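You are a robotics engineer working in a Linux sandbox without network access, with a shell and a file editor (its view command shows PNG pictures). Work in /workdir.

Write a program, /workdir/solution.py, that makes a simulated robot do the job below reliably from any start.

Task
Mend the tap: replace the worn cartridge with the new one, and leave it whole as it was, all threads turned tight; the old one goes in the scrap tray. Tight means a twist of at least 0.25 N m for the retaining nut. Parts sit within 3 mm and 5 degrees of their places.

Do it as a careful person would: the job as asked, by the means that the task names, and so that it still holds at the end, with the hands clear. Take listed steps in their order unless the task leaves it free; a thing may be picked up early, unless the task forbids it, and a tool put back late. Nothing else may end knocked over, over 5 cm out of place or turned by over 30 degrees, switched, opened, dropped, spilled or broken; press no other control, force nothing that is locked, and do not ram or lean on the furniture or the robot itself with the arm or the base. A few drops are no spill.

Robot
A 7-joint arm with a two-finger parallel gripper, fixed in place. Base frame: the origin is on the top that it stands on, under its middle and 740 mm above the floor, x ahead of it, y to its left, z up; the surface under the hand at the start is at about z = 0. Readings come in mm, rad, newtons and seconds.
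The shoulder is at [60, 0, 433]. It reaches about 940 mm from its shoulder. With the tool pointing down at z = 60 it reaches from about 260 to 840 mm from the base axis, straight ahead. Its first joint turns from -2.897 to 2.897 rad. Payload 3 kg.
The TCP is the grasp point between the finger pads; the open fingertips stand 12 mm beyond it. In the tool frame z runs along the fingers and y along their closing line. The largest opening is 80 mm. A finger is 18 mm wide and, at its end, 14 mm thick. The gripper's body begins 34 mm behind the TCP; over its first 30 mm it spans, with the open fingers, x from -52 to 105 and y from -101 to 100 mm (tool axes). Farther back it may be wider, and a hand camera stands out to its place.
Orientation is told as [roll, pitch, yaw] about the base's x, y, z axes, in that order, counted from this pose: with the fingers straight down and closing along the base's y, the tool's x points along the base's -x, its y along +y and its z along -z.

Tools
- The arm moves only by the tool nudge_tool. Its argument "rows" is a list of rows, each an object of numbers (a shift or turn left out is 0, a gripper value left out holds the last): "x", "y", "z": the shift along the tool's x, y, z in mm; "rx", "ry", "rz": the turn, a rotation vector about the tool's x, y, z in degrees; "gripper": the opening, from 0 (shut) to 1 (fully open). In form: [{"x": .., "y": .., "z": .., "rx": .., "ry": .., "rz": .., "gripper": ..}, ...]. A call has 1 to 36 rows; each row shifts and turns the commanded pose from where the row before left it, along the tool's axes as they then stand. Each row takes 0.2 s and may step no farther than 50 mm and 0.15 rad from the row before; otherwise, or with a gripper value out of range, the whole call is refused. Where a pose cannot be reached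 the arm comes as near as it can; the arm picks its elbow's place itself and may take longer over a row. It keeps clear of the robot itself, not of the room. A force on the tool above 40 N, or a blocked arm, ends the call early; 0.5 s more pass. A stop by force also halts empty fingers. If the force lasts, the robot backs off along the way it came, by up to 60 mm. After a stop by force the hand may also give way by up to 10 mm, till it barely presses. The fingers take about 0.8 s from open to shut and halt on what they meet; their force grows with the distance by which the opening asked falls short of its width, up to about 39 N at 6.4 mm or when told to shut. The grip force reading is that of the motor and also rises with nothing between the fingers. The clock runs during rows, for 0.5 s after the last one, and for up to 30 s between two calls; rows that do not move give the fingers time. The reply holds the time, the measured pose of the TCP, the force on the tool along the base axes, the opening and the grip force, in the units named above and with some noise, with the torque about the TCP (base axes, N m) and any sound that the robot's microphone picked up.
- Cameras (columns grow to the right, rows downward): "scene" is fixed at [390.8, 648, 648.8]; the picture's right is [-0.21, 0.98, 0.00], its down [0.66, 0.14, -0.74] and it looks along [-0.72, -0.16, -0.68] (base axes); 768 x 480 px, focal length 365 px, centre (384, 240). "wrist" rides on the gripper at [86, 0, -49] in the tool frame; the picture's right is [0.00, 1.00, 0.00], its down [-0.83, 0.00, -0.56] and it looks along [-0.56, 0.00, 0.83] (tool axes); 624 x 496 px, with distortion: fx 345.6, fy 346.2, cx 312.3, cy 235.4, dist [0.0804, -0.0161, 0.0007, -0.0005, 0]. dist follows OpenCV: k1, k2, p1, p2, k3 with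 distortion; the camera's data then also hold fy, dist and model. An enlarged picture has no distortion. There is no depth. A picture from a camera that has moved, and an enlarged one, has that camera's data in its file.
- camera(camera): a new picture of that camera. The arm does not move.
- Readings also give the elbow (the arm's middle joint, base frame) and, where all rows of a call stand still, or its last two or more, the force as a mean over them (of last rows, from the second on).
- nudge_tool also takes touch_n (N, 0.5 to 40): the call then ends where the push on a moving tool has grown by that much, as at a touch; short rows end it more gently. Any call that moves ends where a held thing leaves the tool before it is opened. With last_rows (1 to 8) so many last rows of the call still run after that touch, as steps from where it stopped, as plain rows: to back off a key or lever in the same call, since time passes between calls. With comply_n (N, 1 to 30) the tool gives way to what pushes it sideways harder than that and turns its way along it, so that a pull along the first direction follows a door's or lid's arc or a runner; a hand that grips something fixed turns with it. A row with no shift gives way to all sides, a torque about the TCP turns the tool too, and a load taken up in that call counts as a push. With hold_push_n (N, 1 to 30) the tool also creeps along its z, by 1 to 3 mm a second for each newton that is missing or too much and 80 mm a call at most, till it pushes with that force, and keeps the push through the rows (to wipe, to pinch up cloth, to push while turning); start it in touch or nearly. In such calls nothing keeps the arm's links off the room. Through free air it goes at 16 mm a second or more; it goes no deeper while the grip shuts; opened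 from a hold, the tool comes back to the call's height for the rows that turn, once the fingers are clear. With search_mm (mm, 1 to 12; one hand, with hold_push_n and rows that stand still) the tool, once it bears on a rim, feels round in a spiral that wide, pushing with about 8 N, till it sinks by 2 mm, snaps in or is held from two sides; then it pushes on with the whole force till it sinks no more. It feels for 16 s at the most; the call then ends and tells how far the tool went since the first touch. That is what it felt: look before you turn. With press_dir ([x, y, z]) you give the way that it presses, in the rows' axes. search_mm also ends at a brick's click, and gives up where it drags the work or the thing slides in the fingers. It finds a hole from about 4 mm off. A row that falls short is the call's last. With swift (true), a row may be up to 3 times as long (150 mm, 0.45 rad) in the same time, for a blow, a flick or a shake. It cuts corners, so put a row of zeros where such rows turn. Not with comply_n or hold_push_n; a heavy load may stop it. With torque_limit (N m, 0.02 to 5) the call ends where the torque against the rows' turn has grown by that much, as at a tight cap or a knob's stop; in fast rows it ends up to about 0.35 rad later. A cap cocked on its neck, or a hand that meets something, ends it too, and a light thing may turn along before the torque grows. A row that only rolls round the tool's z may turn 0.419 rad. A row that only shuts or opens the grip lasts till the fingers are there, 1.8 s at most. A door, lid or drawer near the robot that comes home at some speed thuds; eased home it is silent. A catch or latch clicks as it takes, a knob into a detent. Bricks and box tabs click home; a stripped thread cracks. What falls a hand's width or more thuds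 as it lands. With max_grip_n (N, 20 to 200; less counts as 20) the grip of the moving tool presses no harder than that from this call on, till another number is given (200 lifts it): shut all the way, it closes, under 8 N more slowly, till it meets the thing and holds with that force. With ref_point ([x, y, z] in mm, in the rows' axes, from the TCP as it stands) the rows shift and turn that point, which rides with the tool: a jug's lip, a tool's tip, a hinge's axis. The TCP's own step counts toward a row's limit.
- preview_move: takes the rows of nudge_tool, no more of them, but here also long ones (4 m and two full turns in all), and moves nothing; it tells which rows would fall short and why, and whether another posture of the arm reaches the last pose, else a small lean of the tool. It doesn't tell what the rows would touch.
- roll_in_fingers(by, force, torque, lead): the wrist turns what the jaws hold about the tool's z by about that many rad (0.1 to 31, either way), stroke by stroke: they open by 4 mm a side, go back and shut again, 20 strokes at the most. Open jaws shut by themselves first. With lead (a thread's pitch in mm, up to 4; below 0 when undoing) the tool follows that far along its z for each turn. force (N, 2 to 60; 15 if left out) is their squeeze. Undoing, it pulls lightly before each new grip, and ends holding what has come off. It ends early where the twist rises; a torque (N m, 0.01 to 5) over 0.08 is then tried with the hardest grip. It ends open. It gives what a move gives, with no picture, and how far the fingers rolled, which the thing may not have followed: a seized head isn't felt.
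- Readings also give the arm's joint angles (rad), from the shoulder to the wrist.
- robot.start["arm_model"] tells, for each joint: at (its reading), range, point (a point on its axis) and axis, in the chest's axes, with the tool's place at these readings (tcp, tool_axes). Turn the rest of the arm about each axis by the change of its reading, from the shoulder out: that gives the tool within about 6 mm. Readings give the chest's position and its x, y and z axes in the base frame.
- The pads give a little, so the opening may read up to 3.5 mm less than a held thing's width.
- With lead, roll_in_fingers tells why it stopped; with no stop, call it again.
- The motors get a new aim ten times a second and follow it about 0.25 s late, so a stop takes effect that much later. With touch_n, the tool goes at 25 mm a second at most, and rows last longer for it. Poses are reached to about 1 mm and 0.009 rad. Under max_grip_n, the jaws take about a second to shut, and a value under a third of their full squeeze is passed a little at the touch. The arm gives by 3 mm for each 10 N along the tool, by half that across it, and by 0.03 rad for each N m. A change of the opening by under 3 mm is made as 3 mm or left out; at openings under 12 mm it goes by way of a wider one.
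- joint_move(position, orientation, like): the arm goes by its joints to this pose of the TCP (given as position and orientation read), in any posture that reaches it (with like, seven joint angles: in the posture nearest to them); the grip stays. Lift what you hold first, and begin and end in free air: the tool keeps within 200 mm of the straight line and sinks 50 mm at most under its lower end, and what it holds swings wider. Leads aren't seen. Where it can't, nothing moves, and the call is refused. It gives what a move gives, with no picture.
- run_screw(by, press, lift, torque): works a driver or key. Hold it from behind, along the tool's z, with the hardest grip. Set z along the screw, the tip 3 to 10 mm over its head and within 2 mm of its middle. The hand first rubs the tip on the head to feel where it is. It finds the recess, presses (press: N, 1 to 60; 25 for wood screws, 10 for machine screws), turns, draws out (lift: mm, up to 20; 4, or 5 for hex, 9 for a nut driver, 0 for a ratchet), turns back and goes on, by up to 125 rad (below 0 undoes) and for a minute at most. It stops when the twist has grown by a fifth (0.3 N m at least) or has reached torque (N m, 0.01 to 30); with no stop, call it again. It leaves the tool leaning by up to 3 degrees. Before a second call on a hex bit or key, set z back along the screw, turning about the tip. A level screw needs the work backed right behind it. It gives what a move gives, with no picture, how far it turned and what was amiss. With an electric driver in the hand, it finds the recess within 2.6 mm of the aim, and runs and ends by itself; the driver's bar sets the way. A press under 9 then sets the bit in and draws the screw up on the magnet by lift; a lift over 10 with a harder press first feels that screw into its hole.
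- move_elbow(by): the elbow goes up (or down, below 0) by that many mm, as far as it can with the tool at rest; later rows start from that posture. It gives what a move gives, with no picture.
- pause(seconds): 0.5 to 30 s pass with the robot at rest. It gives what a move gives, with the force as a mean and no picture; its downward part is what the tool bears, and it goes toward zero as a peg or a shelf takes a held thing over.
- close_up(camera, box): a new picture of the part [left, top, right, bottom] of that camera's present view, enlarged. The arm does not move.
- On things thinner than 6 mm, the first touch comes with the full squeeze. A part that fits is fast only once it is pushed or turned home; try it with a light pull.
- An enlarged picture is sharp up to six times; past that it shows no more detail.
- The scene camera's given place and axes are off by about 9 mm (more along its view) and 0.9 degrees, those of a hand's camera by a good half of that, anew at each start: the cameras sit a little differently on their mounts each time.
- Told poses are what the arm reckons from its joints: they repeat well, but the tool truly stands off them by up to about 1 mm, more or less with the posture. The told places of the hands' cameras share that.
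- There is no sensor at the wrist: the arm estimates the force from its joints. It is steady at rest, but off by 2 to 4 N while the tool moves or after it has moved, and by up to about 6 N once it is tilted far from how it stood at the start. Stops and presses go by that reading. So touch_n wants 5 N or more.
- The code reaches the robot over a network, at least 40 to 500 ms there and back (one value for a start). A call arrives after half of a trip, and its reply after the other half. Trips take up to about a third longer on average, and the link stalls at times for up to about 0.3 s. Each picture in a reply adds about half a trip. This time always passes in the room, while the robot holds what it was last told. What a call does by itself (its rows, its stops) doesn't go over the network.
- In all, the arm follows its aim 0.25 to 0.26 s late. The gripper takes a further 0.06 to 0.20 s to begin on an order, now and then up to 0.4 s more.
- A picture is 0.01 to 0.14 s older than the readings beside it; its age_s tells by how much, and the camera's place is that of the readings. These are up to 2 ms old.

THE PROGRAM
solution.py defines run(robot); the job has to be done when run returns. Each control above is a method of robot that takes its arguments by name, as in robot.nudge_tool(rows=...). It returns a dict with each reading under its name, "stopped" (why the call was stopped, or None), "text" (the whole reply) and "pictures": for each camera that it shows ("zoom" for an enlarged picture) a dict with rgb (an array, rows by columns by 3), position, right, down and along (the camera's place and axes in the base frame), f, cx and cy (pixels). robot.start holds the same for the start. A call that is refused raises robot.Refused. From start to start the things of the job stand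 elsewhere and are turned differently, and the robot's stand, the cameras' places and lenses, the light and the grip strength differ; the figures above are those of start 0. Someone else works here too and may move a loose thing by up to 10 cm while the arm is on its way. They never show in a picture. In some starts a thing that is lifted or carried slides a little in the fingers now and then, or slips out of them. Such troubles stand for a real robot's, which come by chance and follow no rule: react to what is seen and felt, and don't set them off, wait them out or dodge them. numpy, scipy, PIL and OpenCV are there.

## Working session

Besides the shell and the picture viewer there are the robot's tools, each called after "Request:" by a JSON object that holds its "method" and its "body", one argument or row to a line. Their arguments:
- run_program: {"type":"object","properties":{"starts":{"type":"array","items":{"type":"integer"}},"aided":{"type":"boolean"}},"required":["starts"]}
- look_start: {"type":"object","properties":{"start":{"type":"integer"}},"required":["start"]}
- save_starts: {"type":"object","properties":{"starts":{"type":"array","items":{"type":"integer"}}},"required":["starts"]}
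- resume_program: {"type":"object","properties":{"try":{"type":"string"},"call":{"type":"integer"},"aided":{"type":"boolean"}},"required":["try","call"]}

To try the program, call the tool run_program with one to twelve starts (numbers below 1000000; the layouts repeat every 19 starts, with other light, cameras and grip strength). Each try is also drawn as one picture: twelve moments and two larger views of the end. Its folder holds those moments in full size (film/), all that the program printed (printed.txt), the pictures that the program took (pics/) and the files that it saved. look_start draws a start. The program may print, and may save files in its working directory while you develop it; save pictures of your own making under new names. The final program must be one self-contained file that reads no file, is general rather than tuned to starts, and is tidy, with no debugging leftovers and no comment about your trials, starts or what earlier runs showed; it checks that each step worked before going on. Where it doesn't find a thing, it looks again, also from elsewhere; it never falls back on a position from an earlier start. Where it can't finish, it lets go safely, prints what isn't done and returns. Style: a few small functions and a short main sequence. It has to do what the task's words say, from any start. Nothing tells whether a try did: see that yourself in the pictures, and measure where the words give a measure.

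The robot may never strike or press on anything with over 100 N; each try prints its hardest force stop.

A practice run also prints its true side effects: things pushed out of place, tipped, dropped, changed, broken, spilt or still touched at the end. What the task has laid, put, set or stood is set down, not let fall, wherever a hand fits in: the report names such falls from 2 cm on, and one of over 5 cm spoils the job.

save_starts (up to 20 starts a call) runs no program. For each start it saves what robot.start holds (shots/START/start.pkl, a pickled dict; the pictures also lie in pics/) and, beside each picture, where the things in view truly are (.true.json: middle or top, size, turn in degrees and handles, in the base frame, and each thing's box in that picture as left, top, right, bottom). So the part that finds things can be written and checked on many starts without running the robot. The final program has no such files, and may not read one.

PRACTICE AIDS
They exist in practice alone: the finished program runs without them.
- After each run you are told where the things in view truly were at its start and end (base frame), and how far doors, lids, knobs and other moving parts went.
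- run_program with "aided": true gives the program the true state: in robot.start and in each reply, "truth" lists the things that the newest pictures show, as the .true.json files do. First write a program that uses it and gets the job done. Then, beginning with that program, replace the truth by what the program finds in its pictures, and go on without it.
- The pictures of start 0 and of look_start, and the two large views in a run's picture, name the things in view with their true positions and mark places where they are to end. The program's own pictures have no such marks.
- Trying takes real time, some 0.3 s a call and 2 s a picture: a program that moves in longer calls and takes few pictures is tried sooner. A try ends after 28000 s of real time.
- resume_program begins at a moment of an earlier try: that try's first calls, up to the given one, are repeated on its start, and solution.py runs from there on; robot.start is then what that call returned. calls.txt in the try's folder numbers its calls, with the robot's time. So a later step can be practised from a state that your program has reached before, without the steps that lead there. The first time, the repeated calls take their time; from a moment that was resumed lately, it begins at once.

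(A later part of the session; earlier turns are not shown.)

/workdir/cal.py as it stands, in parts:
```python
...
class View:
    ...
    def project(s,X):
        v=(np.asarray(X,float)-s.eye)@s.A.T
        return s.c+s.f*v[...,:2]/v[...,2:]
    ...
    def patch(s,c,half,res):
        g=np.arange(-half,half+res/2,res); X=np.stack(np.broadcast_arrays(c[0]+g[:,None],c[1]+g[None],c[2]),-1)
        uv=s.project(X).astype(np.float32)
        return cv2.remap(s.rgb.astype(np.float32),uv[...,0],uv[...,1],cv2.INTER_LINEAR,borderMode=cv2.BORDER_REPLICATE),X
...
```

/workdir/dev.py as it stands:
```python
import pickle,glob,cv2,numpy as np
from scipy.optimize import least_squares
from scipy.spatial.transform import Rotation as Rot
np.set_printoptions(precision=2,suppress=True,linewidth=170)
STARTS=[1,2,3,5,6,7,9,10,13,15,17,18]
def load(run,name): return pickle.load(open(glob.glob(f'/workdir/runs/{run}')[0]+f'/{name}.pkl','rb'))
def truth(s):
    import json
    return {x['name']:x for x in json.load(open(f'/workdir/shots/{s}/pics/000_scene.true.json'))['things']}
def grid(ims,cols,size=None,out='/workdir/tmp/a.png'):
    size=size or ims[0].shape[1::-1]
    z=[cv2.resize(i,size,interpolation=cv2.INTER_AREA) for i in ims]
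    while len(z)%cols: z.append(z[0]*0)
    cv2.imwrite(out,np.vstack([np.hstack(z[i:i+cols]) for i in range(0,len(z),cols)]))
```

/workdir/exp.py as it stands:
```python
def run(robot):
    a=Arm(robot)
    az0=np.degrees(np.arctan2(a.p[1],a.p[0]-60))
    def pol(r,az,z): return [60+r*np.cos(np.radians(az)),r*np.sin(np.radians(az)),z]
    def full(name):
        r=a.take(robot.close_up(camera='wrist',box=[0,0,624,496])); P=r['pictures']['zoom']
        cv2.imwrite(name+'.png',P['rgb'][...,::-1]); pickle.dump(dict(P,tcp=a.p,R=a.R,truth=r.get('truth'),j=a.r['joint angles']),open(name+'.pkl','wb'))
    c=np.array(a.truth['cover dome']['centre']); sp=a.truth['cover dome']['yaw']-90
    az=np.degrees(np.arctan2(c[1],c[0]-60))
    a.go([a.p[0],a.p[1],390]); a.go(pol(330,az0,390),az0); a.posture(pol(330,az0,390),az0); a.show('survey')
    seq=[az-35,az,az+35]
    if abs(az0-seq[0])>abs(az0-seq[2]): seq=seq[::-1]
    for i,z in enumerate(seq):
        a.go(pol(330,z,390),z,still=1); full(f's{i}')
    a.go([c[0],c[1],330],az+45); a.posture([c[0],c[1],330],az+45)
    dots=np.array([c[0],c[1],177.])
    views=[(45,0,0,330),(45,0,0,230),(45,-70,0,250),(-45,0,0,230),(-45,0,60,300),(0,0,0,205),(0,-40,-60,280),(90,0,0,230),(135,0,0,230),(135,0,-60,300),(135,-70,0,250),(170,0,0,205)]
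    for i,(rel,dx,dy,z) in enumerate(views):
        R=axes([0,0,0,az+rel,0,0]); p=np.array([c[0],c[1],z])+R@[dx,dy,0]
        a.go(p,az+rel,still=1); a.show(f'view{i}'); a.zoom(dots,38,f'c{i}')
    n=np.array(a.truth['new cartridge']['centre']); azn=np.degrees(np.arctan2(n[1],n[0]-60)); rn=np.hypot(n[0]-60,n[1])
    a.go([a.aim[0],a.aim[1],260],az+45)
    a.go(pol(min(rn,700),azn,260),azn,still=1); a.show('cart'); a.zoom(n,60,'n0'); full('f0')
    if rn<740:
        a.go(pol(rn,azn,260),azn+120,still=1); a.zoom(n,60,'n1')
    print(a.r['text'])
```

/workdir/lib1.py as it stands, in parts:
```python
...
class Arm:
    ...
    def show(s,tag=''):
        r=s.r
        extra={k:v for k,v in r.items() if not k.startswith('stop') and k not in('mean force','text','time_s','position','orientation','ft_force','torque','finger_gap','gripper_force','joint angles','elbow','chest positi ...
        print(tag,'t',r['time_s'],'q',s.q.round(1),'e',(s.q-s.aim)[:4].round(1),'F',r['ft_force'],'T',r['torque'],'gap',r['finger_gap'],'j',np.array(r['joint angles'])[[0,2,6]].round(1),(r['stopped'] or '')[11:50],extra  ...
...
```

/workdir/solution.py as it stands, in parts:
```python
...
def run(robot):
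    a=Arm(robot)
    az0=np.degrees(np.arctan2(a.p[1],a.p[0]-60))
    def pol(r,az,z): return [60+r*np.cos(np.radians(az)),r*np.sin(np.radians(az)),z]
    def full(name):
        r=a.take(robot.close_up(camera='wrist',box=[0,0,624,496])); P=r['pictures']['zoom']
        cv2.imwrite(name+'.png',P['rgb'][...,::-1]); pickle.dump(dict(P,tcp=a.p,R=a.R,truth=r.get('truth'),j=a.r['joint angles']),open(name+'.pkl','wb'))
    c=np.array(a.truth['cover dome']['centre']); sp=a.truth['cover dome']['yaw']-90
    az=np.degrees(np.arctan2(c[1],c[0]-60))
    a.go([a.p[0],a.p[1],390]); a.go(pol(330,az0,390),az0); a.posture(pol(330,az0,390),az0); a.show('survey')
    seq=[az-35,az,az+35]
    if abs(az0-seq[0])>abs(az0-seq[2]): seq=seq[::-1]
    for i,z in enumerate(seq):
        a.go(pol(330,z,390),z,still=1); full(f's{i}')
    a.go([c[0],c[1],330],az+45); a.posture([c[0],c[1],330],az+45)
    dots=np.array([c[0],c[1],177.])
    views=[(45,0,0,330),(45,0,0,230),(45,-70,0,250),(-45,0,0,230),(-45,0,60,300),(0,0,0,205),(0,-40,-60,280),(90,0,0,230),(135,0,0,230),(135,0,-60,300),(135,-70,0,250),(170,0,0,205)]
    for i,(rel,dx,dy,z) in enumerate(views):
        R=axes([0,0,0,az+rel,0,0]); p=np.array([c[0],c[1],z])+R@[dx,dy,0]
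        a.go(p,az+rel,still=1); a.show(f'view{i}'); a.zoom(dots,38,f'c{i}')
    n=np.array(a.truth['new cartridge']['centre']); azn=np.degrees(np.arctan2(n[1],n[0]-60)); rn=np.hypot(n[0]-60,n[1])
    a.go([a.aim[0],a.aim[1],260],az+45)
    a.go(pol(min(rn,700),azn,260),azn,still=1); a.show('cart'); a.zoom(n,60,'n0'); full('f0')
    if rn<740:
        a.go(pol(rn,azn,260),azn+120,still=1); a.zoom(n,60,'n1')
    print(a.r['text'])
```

View /workdir/tmp/a.png

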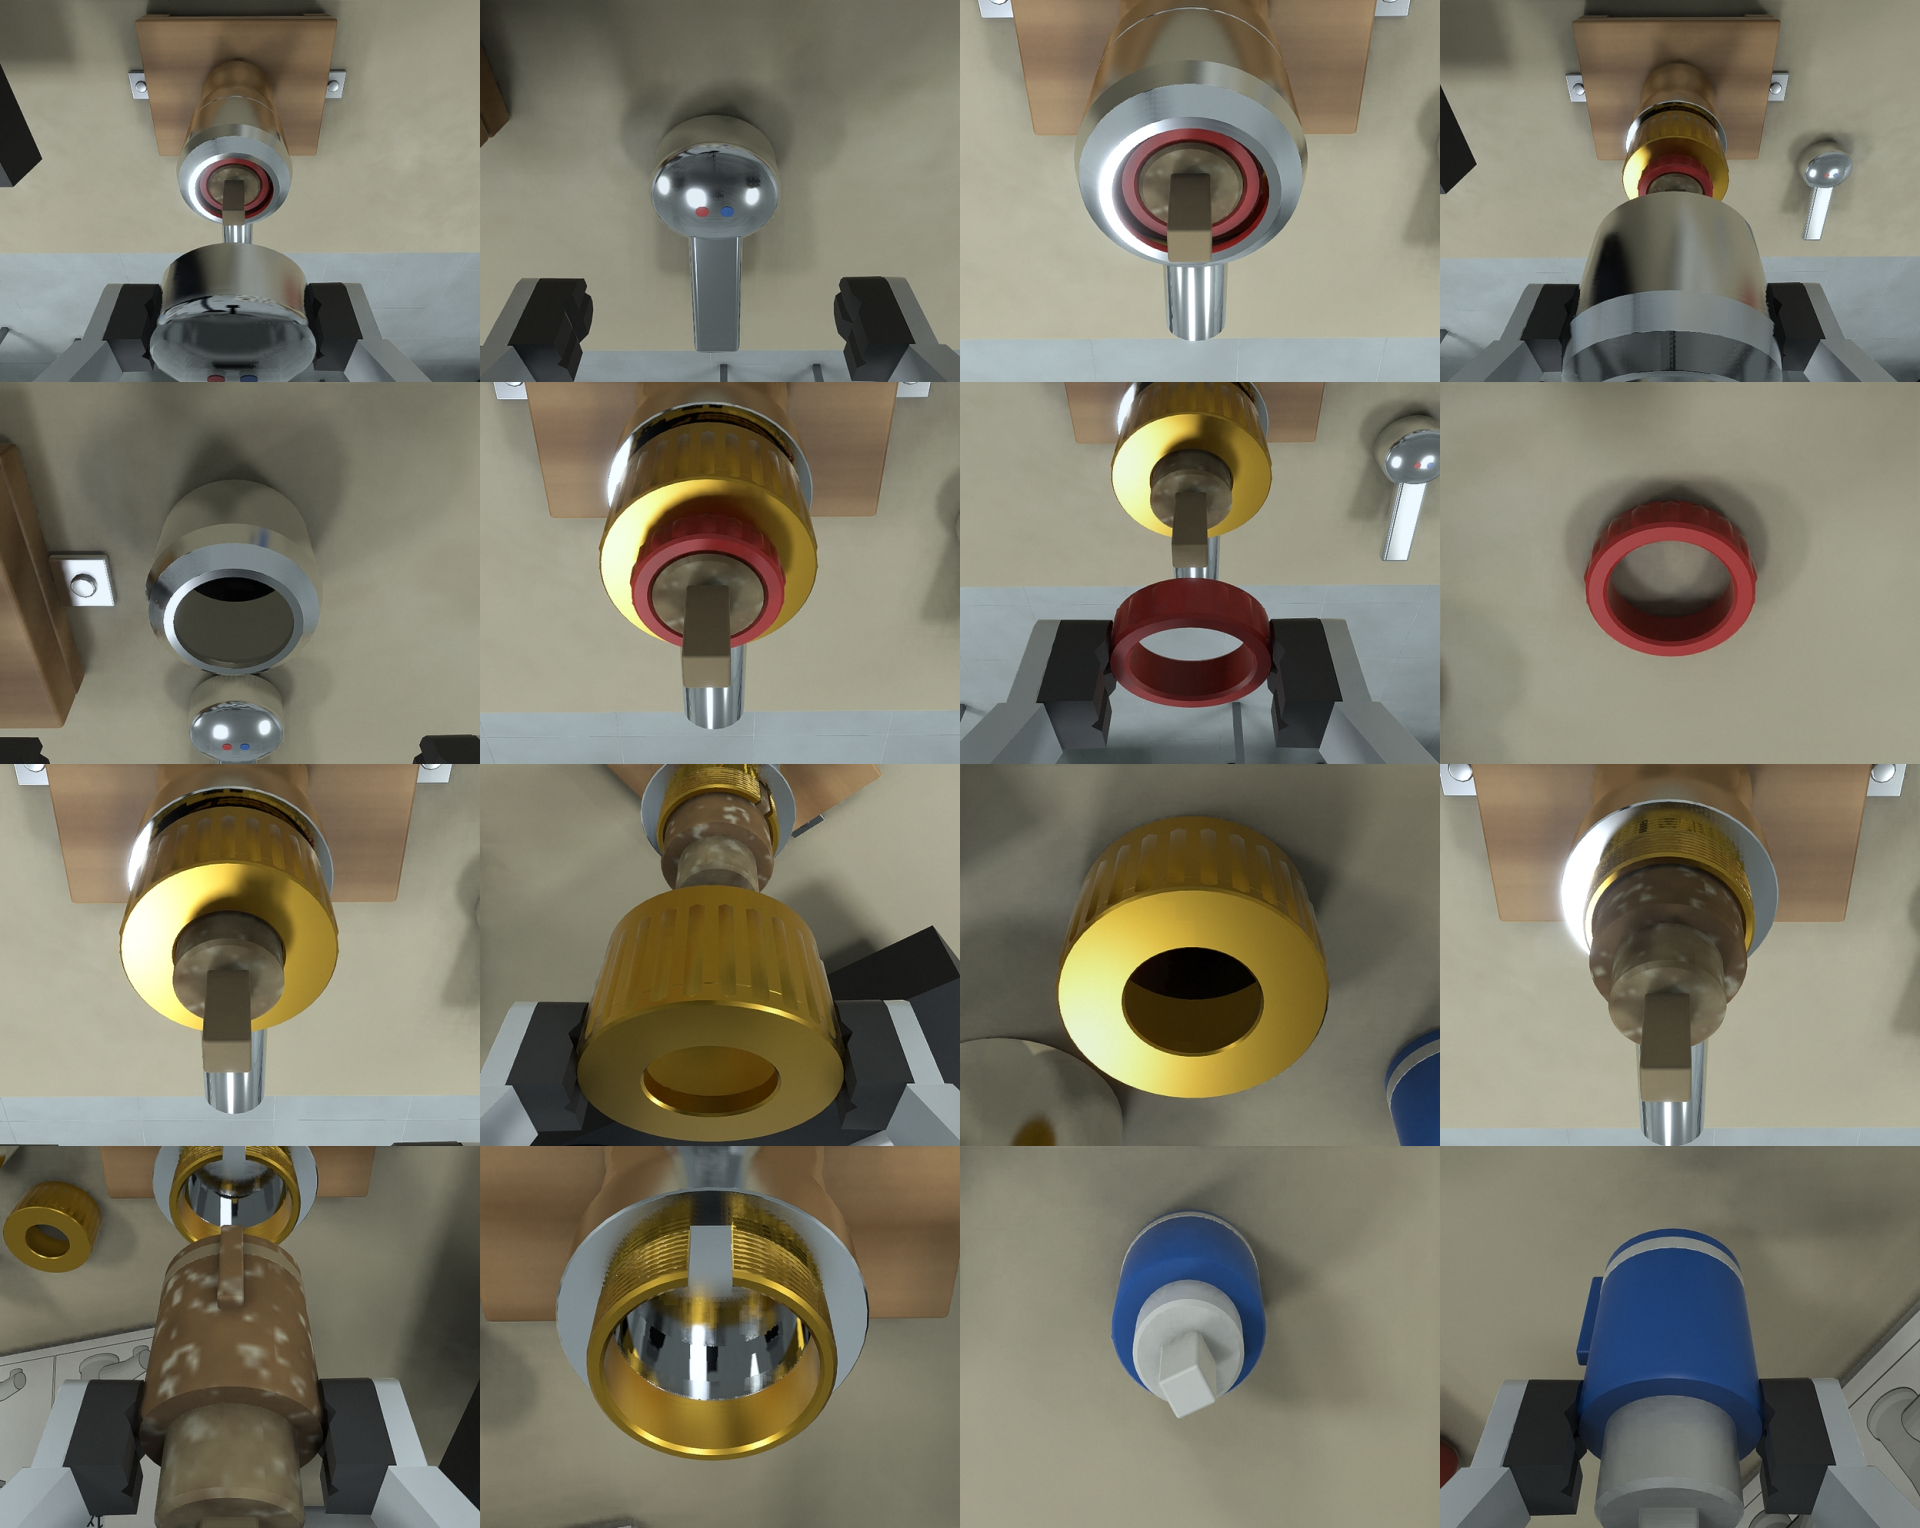

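```bash
cd /workdir; cat > t1.py <<'E'
from dev import *
ims=[]
for s in [1,3,7,9,15,18]:
    for n in ['s0','s1','s2']:
        ims.append(load(f'018_start{s}',n)['rgb'][...,::-1])
grid(ims,6,(320,254))
E
python3 t1.py; cat > t2.py <<'E'
from dev import *
ims=[pickle.load(open(f'shots/{s}/start.pkl','rb'))['pictures']['scene']['rgb'][...,::-1] for s in range(19)]
grid(ims,5,(384,240),'/workdir/tmp/b.png')
E
python3 t2.py
```

```text
(no output)
```

View /workdir/tmp/a.png

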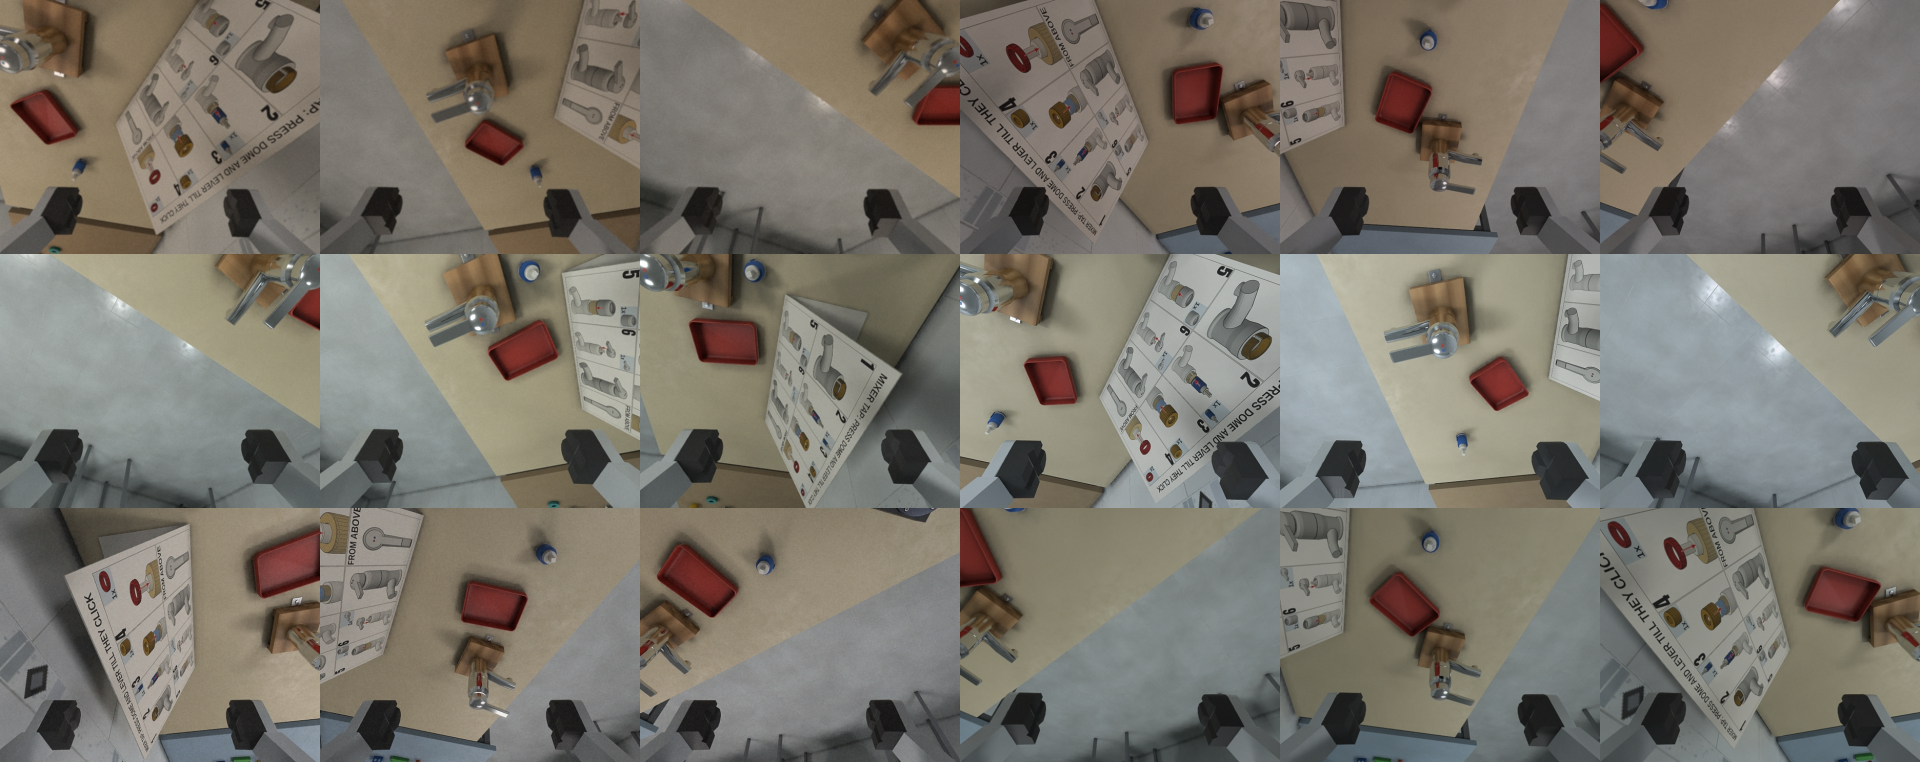

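View /workdir/tmp/b.png

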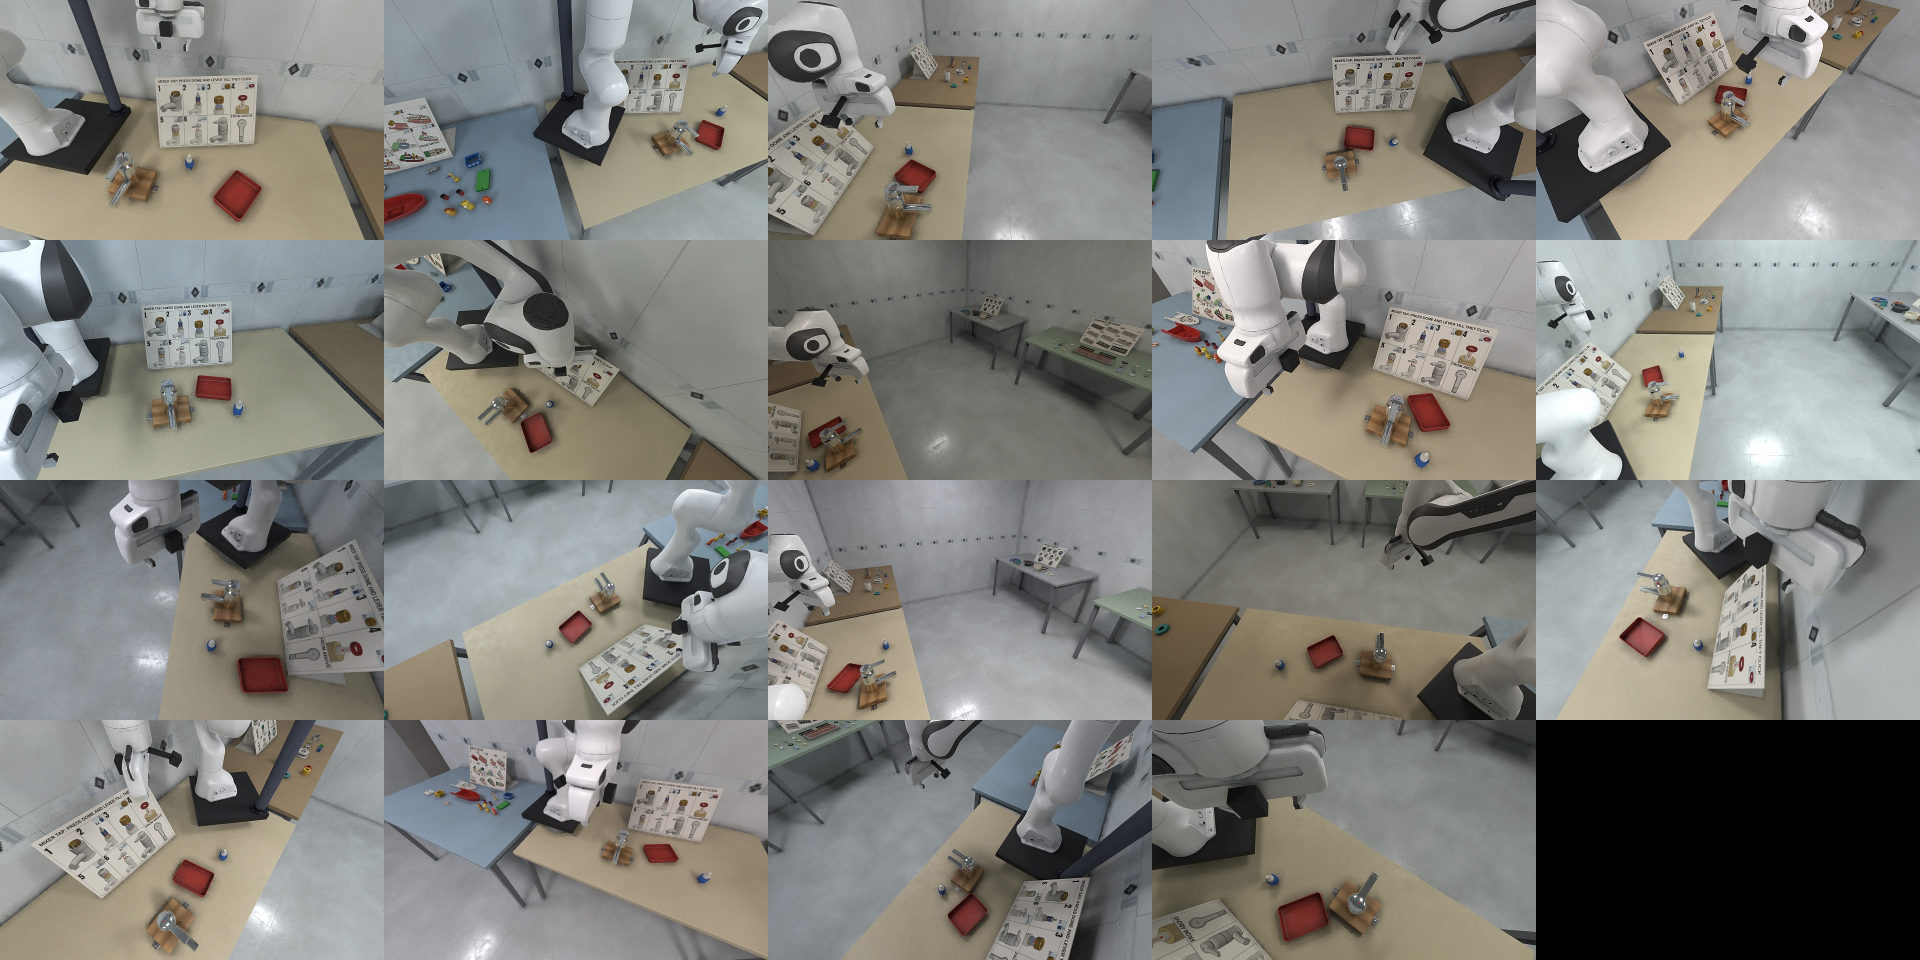

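```bash
cd /workdir; sed -e "s/a.show([^)]*)[;]\?//g" -e "s/print(a.r\['text'\])//" exp.py > exp2.py; cat lib1.py exp2.py > solution.py; python3 -m py_compile solution.py && echo ok
```

```text
ok
```

Request:
{"method": "run_program", "body": {
  "starts": [0,4,8,11,12,14,16],
  "aided": true
}}

```text
start 0: the program crashed; ended at 7 s after 4 calls; force stops 0; side effects: none; picture: runs/019_start0/film.png
truly, at the start (base frame, mm): new cartridge middle [-4.0, 545.0, 37.0], turned 126.0 degrees; cover dome middle [114.0, 360.0, 126.0], turned 90.0 degrees; mixer lever middle [144.0, 360.0, 167.0], turned 90.0 degrees; scrap tray top [80.0, 736.0, 4.0], turned -31.0 degrees; tap leaflet middle [-213.0, 575.0, 133.0], turned 105.0 degrees
truly, at the end (base frame, mm): new cartridge middle [-4.0, 545.0, 37.0], turned 126.0 degrees; cover dome middle [114.0, 360.0, 126.0], turned 90.0 degrees; mixer lever middle [144.0, 360.0, 167.0], turned 90.0 degrees; scrap tray top [80.0, 736.0, 4.0], turned -31.0 degrees; tap leaflet middle [-213.0, 575.0, 133.0], turned 105.0 degrees
OFF t 3.8 q [-131.1  371.6  389.9   59.7   -0.2   -0. ] e [-40.1  78.2  -0.1 -57.5] F [-0.3, 1.7, 1.9] T [-0.08, -0.15, -0.1] gap 80.0 j [ 2.5 -0.4  1.1]  {'out of reach, approached as far as the arm can': "row 8 (row 8: the arm would meet the robot's body; short by 4.0 mm and 0.052 rad)"}
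Traceback (most recent call last):
  File "solution.py", line 76, in run
    a.go([a.p[0],a.p[1],390]); a.go(pol(330,az0,390),az0); a.posture(pol(330,az0,390),az0);
                                                           ~~~~~~~~~^^^^^^^^^^^^^^^^^^^^^^
  File "solution.py", line 51, in posture
    r=s.take(s.robot.joint_move(position=[float(v) for v in p],orientation=[0,0,float(np.radians(wrap(yaw)))],like=[float(az),0,0,j[3],0,j[5],float(az-np.radians(yaw))])); s.aim=np.r_[p,yaw,0,0]; s.take(r)
             ~~~~~~~~~~~~~~~~~~^^^^^^^^^^^^^^^^^^^^^^^^^^^^^^^^^^^^^^^^^^^^^^^^^^^^^^^^^^^^^^^^^^^^^^^^^^^^^^^^^^^^^^^^^^^^^^^^^^^^^^^^^^^^^^^^^^^^^^^^^^^^^^^^^^^^^^^^^^
Refused: it found no way there; nothing moved

start 4: the program ran to its end; ended at 51 s after 41 calls; force stops 0; side effects: none; picture: runs/019_start4/film.png
truly, at the start (base frame, mm): new cartridge middle [685.0, -54.0, 37.0], turned 170.0 degrees; cover dome middle [410.0, -164.0, 126.0], turned 0.0 degrees; mixer lever middle [410.0, -194.0, 167.0], turned 0.0 degrees; scrap tray top [535.0, -66.0, 4.0], turned 123.0 degrees
truly, at the end (base frame, mm): new cartridge middle [685.0, -54.0, 37.0], turned 170.0 degrees; cover dome middle [410.0, -164.0, 126.0], turned 0.0 degrees; mixer lever middle [410.0, -194.0, 167.0], turned 0.0 degrees; scrap tray top [535.0, -66.0, 4.0], turned 123.0 degrees; scrap tray middle [535.0, -66.0, 14.0], turned 123.0 degrees; tap leaflet middle [520.0, 184.0, 133.0], turned 4.0 degrees

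start 8: the program ran to its end; ended at 46 s after 41 calls; force stops 0; side effects: none; picture: runs/019_start8/film.png
truly, at the start (base frame, mm): new cartridge middle [534.0, -346.0, 37.0], turned -114.0 degrees; cover dome middle [410.0, -264.0, 126.0], turned 0.0 degrees; mixer lever middle [410.0, -294.0, 167.0], turned 0.0 degrees; scrap tray top [534.0, -151.0, 4.0], turned 121.0 degrees
truly, at the end (base frame, mm): new cartridge middle [534.0, -346.0, 37.0], turned -114.0 degrees; cover dome middle [410.0, -264.0, 126.0], turned 0.0 degrees; mixer lever middle [410.0, -294.0, 167.0], turned 0.0 degrees; scrap tray top [534.0, -151.0, 4.0], turned 121.0 degrees; scrap tray middle [534.0, -151.0, 14.0], turned 121.0 degrees

start 11: the program ran to its end; ended at 42 s after 39 calls; force stops 0; side effects: none; picture: runs/019_start11/film.png
truly, at the start (base frame, mm): new cartridge middle [556.0, 563.0, 37.0], turned -137.0 degrees; cover dome middle [335.0, 245.0, 126.0], turned 45.0 degrees; mixer lever middle [356.0, 224.0, 167.0], turned 45.0 degrees; scrap tray top [457.0, 439.0, 4.0], turned 57.0 degrees; tap leaflet middle [175.0, 545.0, 133.0], turned 46.0 degrees
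truly, at the end (base frame, mm): new cartridge middle [556.0, 563.0, 37.0], turned -137.0 degrees; cover dome middle [335.0, 245.0, 126.0], turned 45.0 degrees; mixer lever middle [356.0, 224.0, 167.0], turned 45.0 degrees; scrap tray middle [457.0, 439.0, 14.0], turned 57.0 degrees; tap leaflet middle [175.0, 545.0, 133.0], turned 46.0 degrees

start 12: the program ran to its end; ended at 49 s after 41 calls; force stops 0; side effects: none; picture: runs/019_start12/film.png
truly, at the start (base frame, mm): new cartridge middle [659.0, 259.0, 37.0], turned -52.0 degrees; cover dome middle [406.0, 103.0, 126.0], turned 45.0 degrees; mixer lever middle [427.0, 82.0, 167.0], turned 45.0 degrees; scrap tray top [409.0, 283.0, 4.0], turned 11.0 degrees; scrap tray middle [409.0, 283.0, 14.0], turned 11.0 degrees; tap leaflet middle [305.0, 522.0, 133.0], turned 45.0 degrees
truly, at the end (base frame, mm): new cartridge middle [659.0, 259.0, 37.0], turned -52.0 degrees; cover dome middle [406.0, 103.0, 126.0], turned 45.0 degrees; mixer lever middle [427.0, 82.0, 167.0], turned 45.0 degrees; scrap tray top [409.0, 283.0, 4.0], turned 11.0 degrees; scrap tray middle [409.0, 283.0, 14.0], turned 11.0 degrees

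start 14: the program ran to its end; ended at 48 s after 41 calls; force stops 0; side effects: none; picture: runs/019_start14/film.png
truly, at the start (base frame, mm): new cartridge middle [377.0, 404.0, 37.0], turned -35.0 degrees; cover dome middle [371.0, 139.0, 126.0], turned 45.0 degrees; mixer lever middle [392.0, 117.0, 167.0], turned 45.0 degrees; scrap tray top [540.0, 234.0, 4.0], turned -68.0 degrees; tap leaflet middle [216.0, 465.0, 133.0], turned 45.0 degrees
truly, at the end (base frame, mm): new cartridge middle [377.0, 404.0, 37.0], turned -35.0 degrees; scrap tray top [540.0, 234.0, 4.0], turned -68.0 degrees; tap leaflet middle [216.0, 465.0, 133.0], turned 45.0 degrees; scrap tray middle [540.0, 234.0, 14.0], turned -68.0 degrees

start 16: the program ran to its end; ended at 46 s after 39 calls; force stops 0; side effects: none; picture: runs/019_start16/film.png
truly, at the start (base frame, mm): new cartridge middle [812.0, -105.0, 37.0], turned -30.0 degrees; cover dome middle [410.0, -114.0, 126.0], turned 0.0 degrees; mixer lever middle [410.0, -144.0, 167.0], turned 0.0 degrees; scrap tray top [621.0, -20.0, 4.0], turned -154.0 degrees
truly, at the end (base frame, mm): new cartridge middle [812.0, -105.0, 37.0], turned -30.0 degrees; cover dome middle [410.0, -114.0, 126.0], turned 0.0 degrees; mixer lever middle [410.0, -144.0, 167.0], turned 0.0 degrees; scrap tray top [621.0, -20.0, 4.0], turned -154.0 degrees; scrap tray middle [621.0, -20.0, 14.0], turned -154.0 degrees; tap leaflet middle [617.0, 240.0, 133.0], turned 8.0 degrees
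```

```bash
cd /workdir; cat > t1.py <<'E'
from cal import *
ims=[]
for s in [0,1,3,4,6,10,13,14,15,17]:
    st=pickle.load(open(f'shots/{s}/start.pkl','rb'))
    v=View(st['pictures']['scene'])
    im,X=v.patch([0,0,100],380,2)
    im=np.ascontiguousarray(im[...,::-1].astype(np.uint8))
    for g in range(-300,301,100):
        cv2.line(im,((g+380)//2,0),((g+380)//2,380),(0,255,255) if g else (0,0,255),1);cv2.line(im,(0,(g+380)//2),(380,(g+380)//2),(0,255,255) if g else (0,0,255),1)
    cv2.putText(im,str(s),(5,20),0,.7,(0,255,0),2)
    ims.append(im)
grid(ims,5)
print(st['arm_model'])
E
python3 t1.py
```

```text
{'at': [0.43162, -0.0459, 0.02758, 2.31116, 0.00122, 0.8779, 0.4578], 'range': [[-2.86234, 2.86234], [-1.72788, 1.72788], [-2.86234, 2.86234], [0.10472, 3.03687], [-2.86234, 2.86234], [-0.57596, 3.12414], [-3.64774, 2.07694]], 'point': [[60.0, 0.0, 0.0], [60.0, 0.0, 0.0], [46.8, -6.1, 315.7], [120.7, 30.5, 319.5], [432.6, 184.5, 137.2], [432.6, 184.5, 137.2], [511.4, 223.3, 30.0]], 'axis': [[0.0, 0.0, 1.0], [-0.4184, 0.9083, 0.0], [-0.0417, -0.0192, 0.9989], [-0.4433, 0.8964, -0.0013], [0.6892, 0.34, -0.6399], [-0.4426, 0.8967, -0.0003], [-0.0012, -0.0009, -1.0]], 'slides': [False, False, False, False, False, False, False], 'tcp': [511.3, 223.2, -70.0], 'tool_axes': [[-1.0, -0.0006, 0.0012], [-0.0006, 1.0, -0.0009], [-0.0012, -0.0009, -1.0]]}
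```

View /workdir/tmp/a.png

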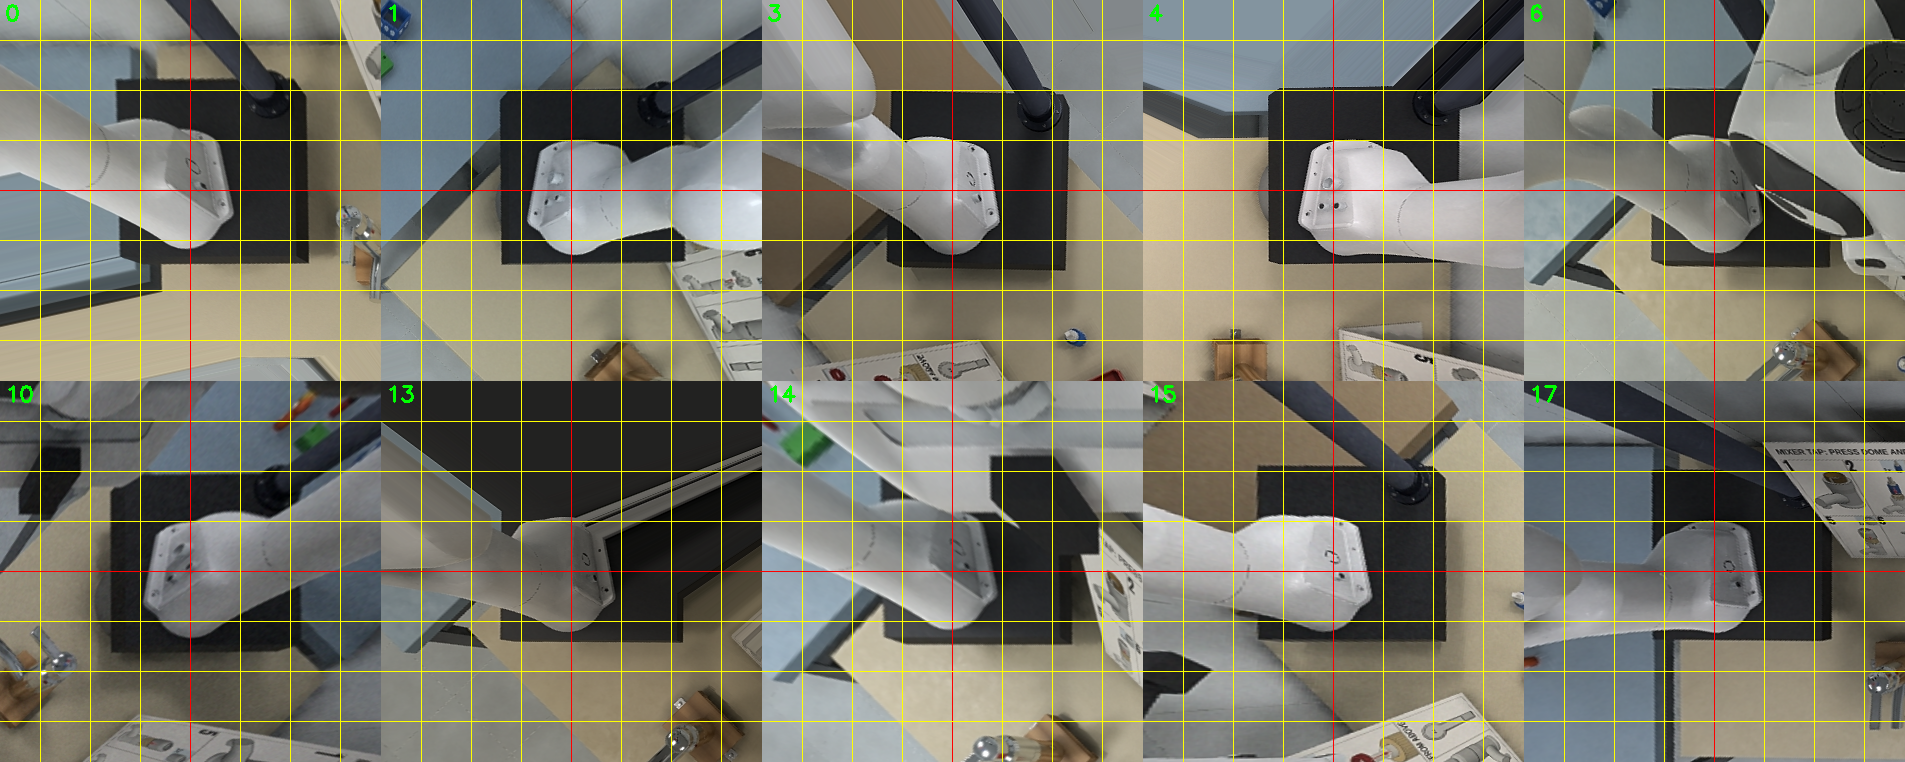

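```bash
cd /workdir
cat > dev.py <<'E'
import pickle,glob,cv2,numpy as np
from scipy.optimize import least_squares
from scipy.spatial.transform import Rotation as Rot
np.set_printoptions(precision=2,suppress=True,linewidth=170)
STARTS=list(range(1,19))
def load(run,name): return pickle.load(open(glob.glob(f'/workdir/runs/{run}')[0]+f'/{name}.pkl','rb'))
def ds(s,name): return load(f'01[89]_start{s}',name)
def truth(s):
    import json
    T={x['name']:x for x in json.load(open(f'/workdir/shots/{s}/pics/000_scene.true.json'))['things'] if 'centre' in x}
    if s:
        for n in('s0','s1','s2'):
            T.update({x['name']:x for x in ds(s,n)['truth'] or [] if 'centre' in x})
    return T
def grid(ims,cols,size=None,out='/workdir/tmp/a.png'):
    size=size or ims[0].shape[1::-1]
    z=[cv2.resize(i,size,interpolation=cv2.INTER_AREA) for i in ims]
    while len(z)%cols: z.append(z[0]*0)
    cv2.imwrite(out,np.vstack([np.hstack(z[i:i+cols]) for i in range(0,len(z),cols)]))
E
cat > t1.py <<'E'
from cal import *
def chroma(im):
    L=np.log(im+4.); return np.stack([L[...,0]-L[...,1],L[...,1]-L[...,2],L[...,1]],-1)
for s in STARTS:
    T=truth(s); v=View(ds(s,'s1')); c=np.array(T['cover dome']['centre']); sp=np.radians(T['cover dome']['yaw']-90); e=np.array([np.cos(sp),np.sin(sp),0]); n=np.array([-e[1],e[0],0])
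    im=chroma(cv2.blur(v.rgb,(3,3)).astype(float))
    def at(p):
        u=v.project(p).astype(int)
        return im[u[1],u[0]] if 0<=u[0]<624 and 0<=u[1]<496 else np.full(3,np.nan)
    inw=n*np.sign(n[:2]@([60,0]-c[:2]))
    g=c*[1,1,0]
    t=at(g+e*160+inw*60)
    print(s,'table',t,'floor',at(g+e*300)-t,'wood',at(g+inw*48+[0,0,30])-t,'tray',at(np.array(T['scrap tray']['centre']))-t,'cart',at(np.array(T['new cartridge']['centre'])-[0,0,15])-t)
E
python3 t1.py
```

```text
1 table [0.12 0.21 4.81] floor [-0.08 -0.15  0.05] wood [ 0.19  0.16 -0.35] tray [ 0.79 -0.05 -0.96] cart [-0.53 -0.66 -1.03]
2 table [0.09 0.16 4.98] floor [-0.08 -0.14 -0.01] wood [ 0.17  0.17 -0.3 ] tray [ 0.77 -0.04 -0.95] cart [-0.52 -0.63 -0.92]
3 table [0.11 0.16 4.88] floor [-0.09 -0.16 -0.02] wood [ 0.18  0.19 -0.39] tray [ 0.91 -0.05 -1.19] cart [-0.06 -0.15 -0.27]
4 table [0.06 0.18 5.21] floor [-0.09 -0.14 -0.02] wood [ 0.17  0.2  -0.36] tray [ 0.92 -0.02 -1.22] cart [-0.56 -0.63 -0.91]Traceback (most recent call last):
  File "/workdir/t1.py", line 13, in <module>
    print(s,'table',t,'floor',at(g+e*300)-t,'wood',at(g+inw*48+[0,0,30])-t,'tray',at(np.array(T['scrap tray']['centre']))-t,'cart',at(np.array(T['new cartridge']['centre'])-[0,0,15])-t)
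                                                                                              ~^^^^^^^^^^^^^^
KeyError: 'scrap tray'
```

```bash
cd /workdir; python3 - <<'E'
import re
s=open('dev.py').read()
s=s.replace("['things'] if 'centre' in x}","['things'] if 'centre' in x}\n    for x in json.load(open(f'/workdir/shots/{s}/pics/000_scene.true.json'))['things']:\n        if 'top' in x and x['name'] not in T: T[x['name']]=dict(x,centre=x['top'][:2]+[14])")
open('dev.py','w').write(s)
E
python3 t1.py
```

```text
1 table [0.12 0.21 4.81] floor [-0.08 -0.15  0.05] wood [ 0.19  0.16 -0.35] tray [ 0.79 -0.05 -0.96] cart [-0.53 -0.66 -1.03]
2 table [0.09 0.16 4.98] floor [-0.08 -0.14 -0.01] wood [ 0.17  0.17 -0.3 ] tray [ 0.77 -0.04 -0.95] cart [-0.52 -0.63 -0.92]
3 table [0.11 0.16 4.88] floor [-0.09 -0.16 -0.02] wood [ 0.18  0.19 -0.39] tray [ 0.91 -0.05 -1.19] cart [-0.06 -0.15 -0.27]
4 table [0.06 0.18 5.21] floor [-0.09 -0.14 -0.02] wood [ 0.17  0.2  -0.36] tray [ 0.92 -0.02 -1.22] cart [-0.56 -0.63 -0.91]
5 table [0.03 0.11 5.16] floor [-0.08 -0.14 -0.06] wood [ 0.16  0.17 -0.28] tray [ 0.87 -0.04 -1.18] cart [-0.52 -0.61 -0.99]
6 table [0.03 0.2  4.84] floor [-0.07 -0.16 -0.01] wood [ 0.19  0.16 -0.36] tray [ 0.89 -0.07 -1.15] cart [-0.58 -0.67 -0.89]
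7 table [0.03 0.18 5.15] floor [-0.08 -0.16 -0.02] wood [ 0.19  0.16 -0.57] tray [ 0.87 -0.02 -1.15] cart [-0.29 -0.49 -0.75]
8 table [0.02 0.1  5.21] floor [-0.08 -0.14 -0.06] wood [ 0.17  0.16 -0.36] tray [ 0.88 -0.05 -1.15] cart [-0.45 -0.62 -0.91]
9 table [0.01 0.12 5.21] floor [-0.08 -0.15 -0.02] wood [ 0.21  0.18 -0.63] tray [ 0.92 -0.01 -1.28] cart [-0.57 -0.62 -0.81]
10 table [0.06 0.14 5.14] floor [-0.08 -0.16  0.01] wood [ 0.17  0.16 -0.61] tray [ 0.93 -0.06 -1.2 ] cart [-0.05 -0.11  0.01]
11 table [0.03 0.11 5.2 ] floor [-0.08 -0.15 -0.03] wood [ 0.17  0.18 -0.36] tray [ 0.85 -0.06 -1.09] cart [-0.59 -0.65 -0.92]
12 table [0.07 0.15 5.08] floor [-0.08 -0.15 -0.03] wood [ 0.2   0.18 -0.56] tray [ 0.9  -0.05 -1.19] cart [-0.23 -0.43 -0.69]
13 table [0.11 0.2  4.89] floor [-0.1  -0.15  0.  ] wood [ 0.15  0.21 -0.42] tray [ 0.91 -0.01 -1.18] cart [-0.44 -0.57 -0.92]
14 table [0.02 0.12 5.16] floor [-0.07 -0.14 -0.02] wood [ 0.17  0.17 -0.35] tray [ 0.84 -0.04 -1.06] cart [-0.56 -0.65 -0.84]
15 table [0.07 0.15 4.98] floor [-0.08 -0.14  0.  ] wood [ 0.17  0.14 -0.42] tray [ 0.69 -0.06 -0.9 ] cart [-0.05 -0.11 -0.39]
16 table [0.03 0.12 5.04] floor [-0.07 -0.15 -0.01] wood [ 0.18  0.17 -0.38] tray [ 0.91 -0.01 -1.21] cart [-0.59 -0.63 -0.82]
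17 table [0.03 0.15 5.05] floor [-0.09 -0.17 -0.03] wood [ 0.18  0.15 -0.4 ] tray [ 0.87 -0.04 -1.18] cart [-0.53 -0.65 -0.94]
18 table [0.03 0.16 4.91] floor [-0.08 -0.16 -0.03] wood [ 0.17  0.16 -0.47] tray [ 0.8  -0.07 -1.04] cart [-0.05 -0.08 -0.2 ]
```

```bash
cd /workdir
sed -i -e "s/a.go(pol(330,az0,390),az0); a.posture(pol(330,az0,390),az0)/a.go(pol(420,95,390),50); a.go(pol(350,95,390),95)/" -e "s/seq=\[az-35,az,az+35\]/seq=[az-35,az,95]/" -e "s/pol(330,z,390)/pol(350,z,390)/" exp2.py; cat lib1.py exp2.py > solution.py; python3 -m py_compile solution.py && echo ok
```

```text
ok
```

Request:
{"method": "run_program", "body": {
  "starts": [0],
  "aided": true
}}

```text
start 0: the program ran to its end; ended at 53 s after 41 calls; force stops 0; side effects: none; picture: runs/020_start0/film.png
truly, at the start (base frame, mm): new cartridge middle [-4.0, 545.0, 37.0], turned 126.0 degrees; cover dome middle [114.0, 360.0, 126.0], turned 90.0 degrees; mixer lever middle [144.0, 360.0, 167.0], turned 90.0 degrees; scrap tray top [80.0, 736.0, 4.0], turned -31.0 degrees; tap leaflet middle [-213.0, 575.0, 133.0], turned 105.0 degrees
truly, at the end (base frame, mm): new cartridge middle [-4.0, 545.0, 37.0], turned 126.0 degrees; cover dome middle [114.0, 360.0, 126.0], turned 90.0 degrees; mixer lever middle [144.0, 360.0, 167.0], turned 90.0 degrees; scrap tray top [80.0, 736.0, 4.0], turned -31.0 degrees; tap leaflet middle [-213.0, 575.0, 133.0], turned 105.0 degrees; scrap tray middle [80.0, 736.0, 14.0], turned -31.0 degrees
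```

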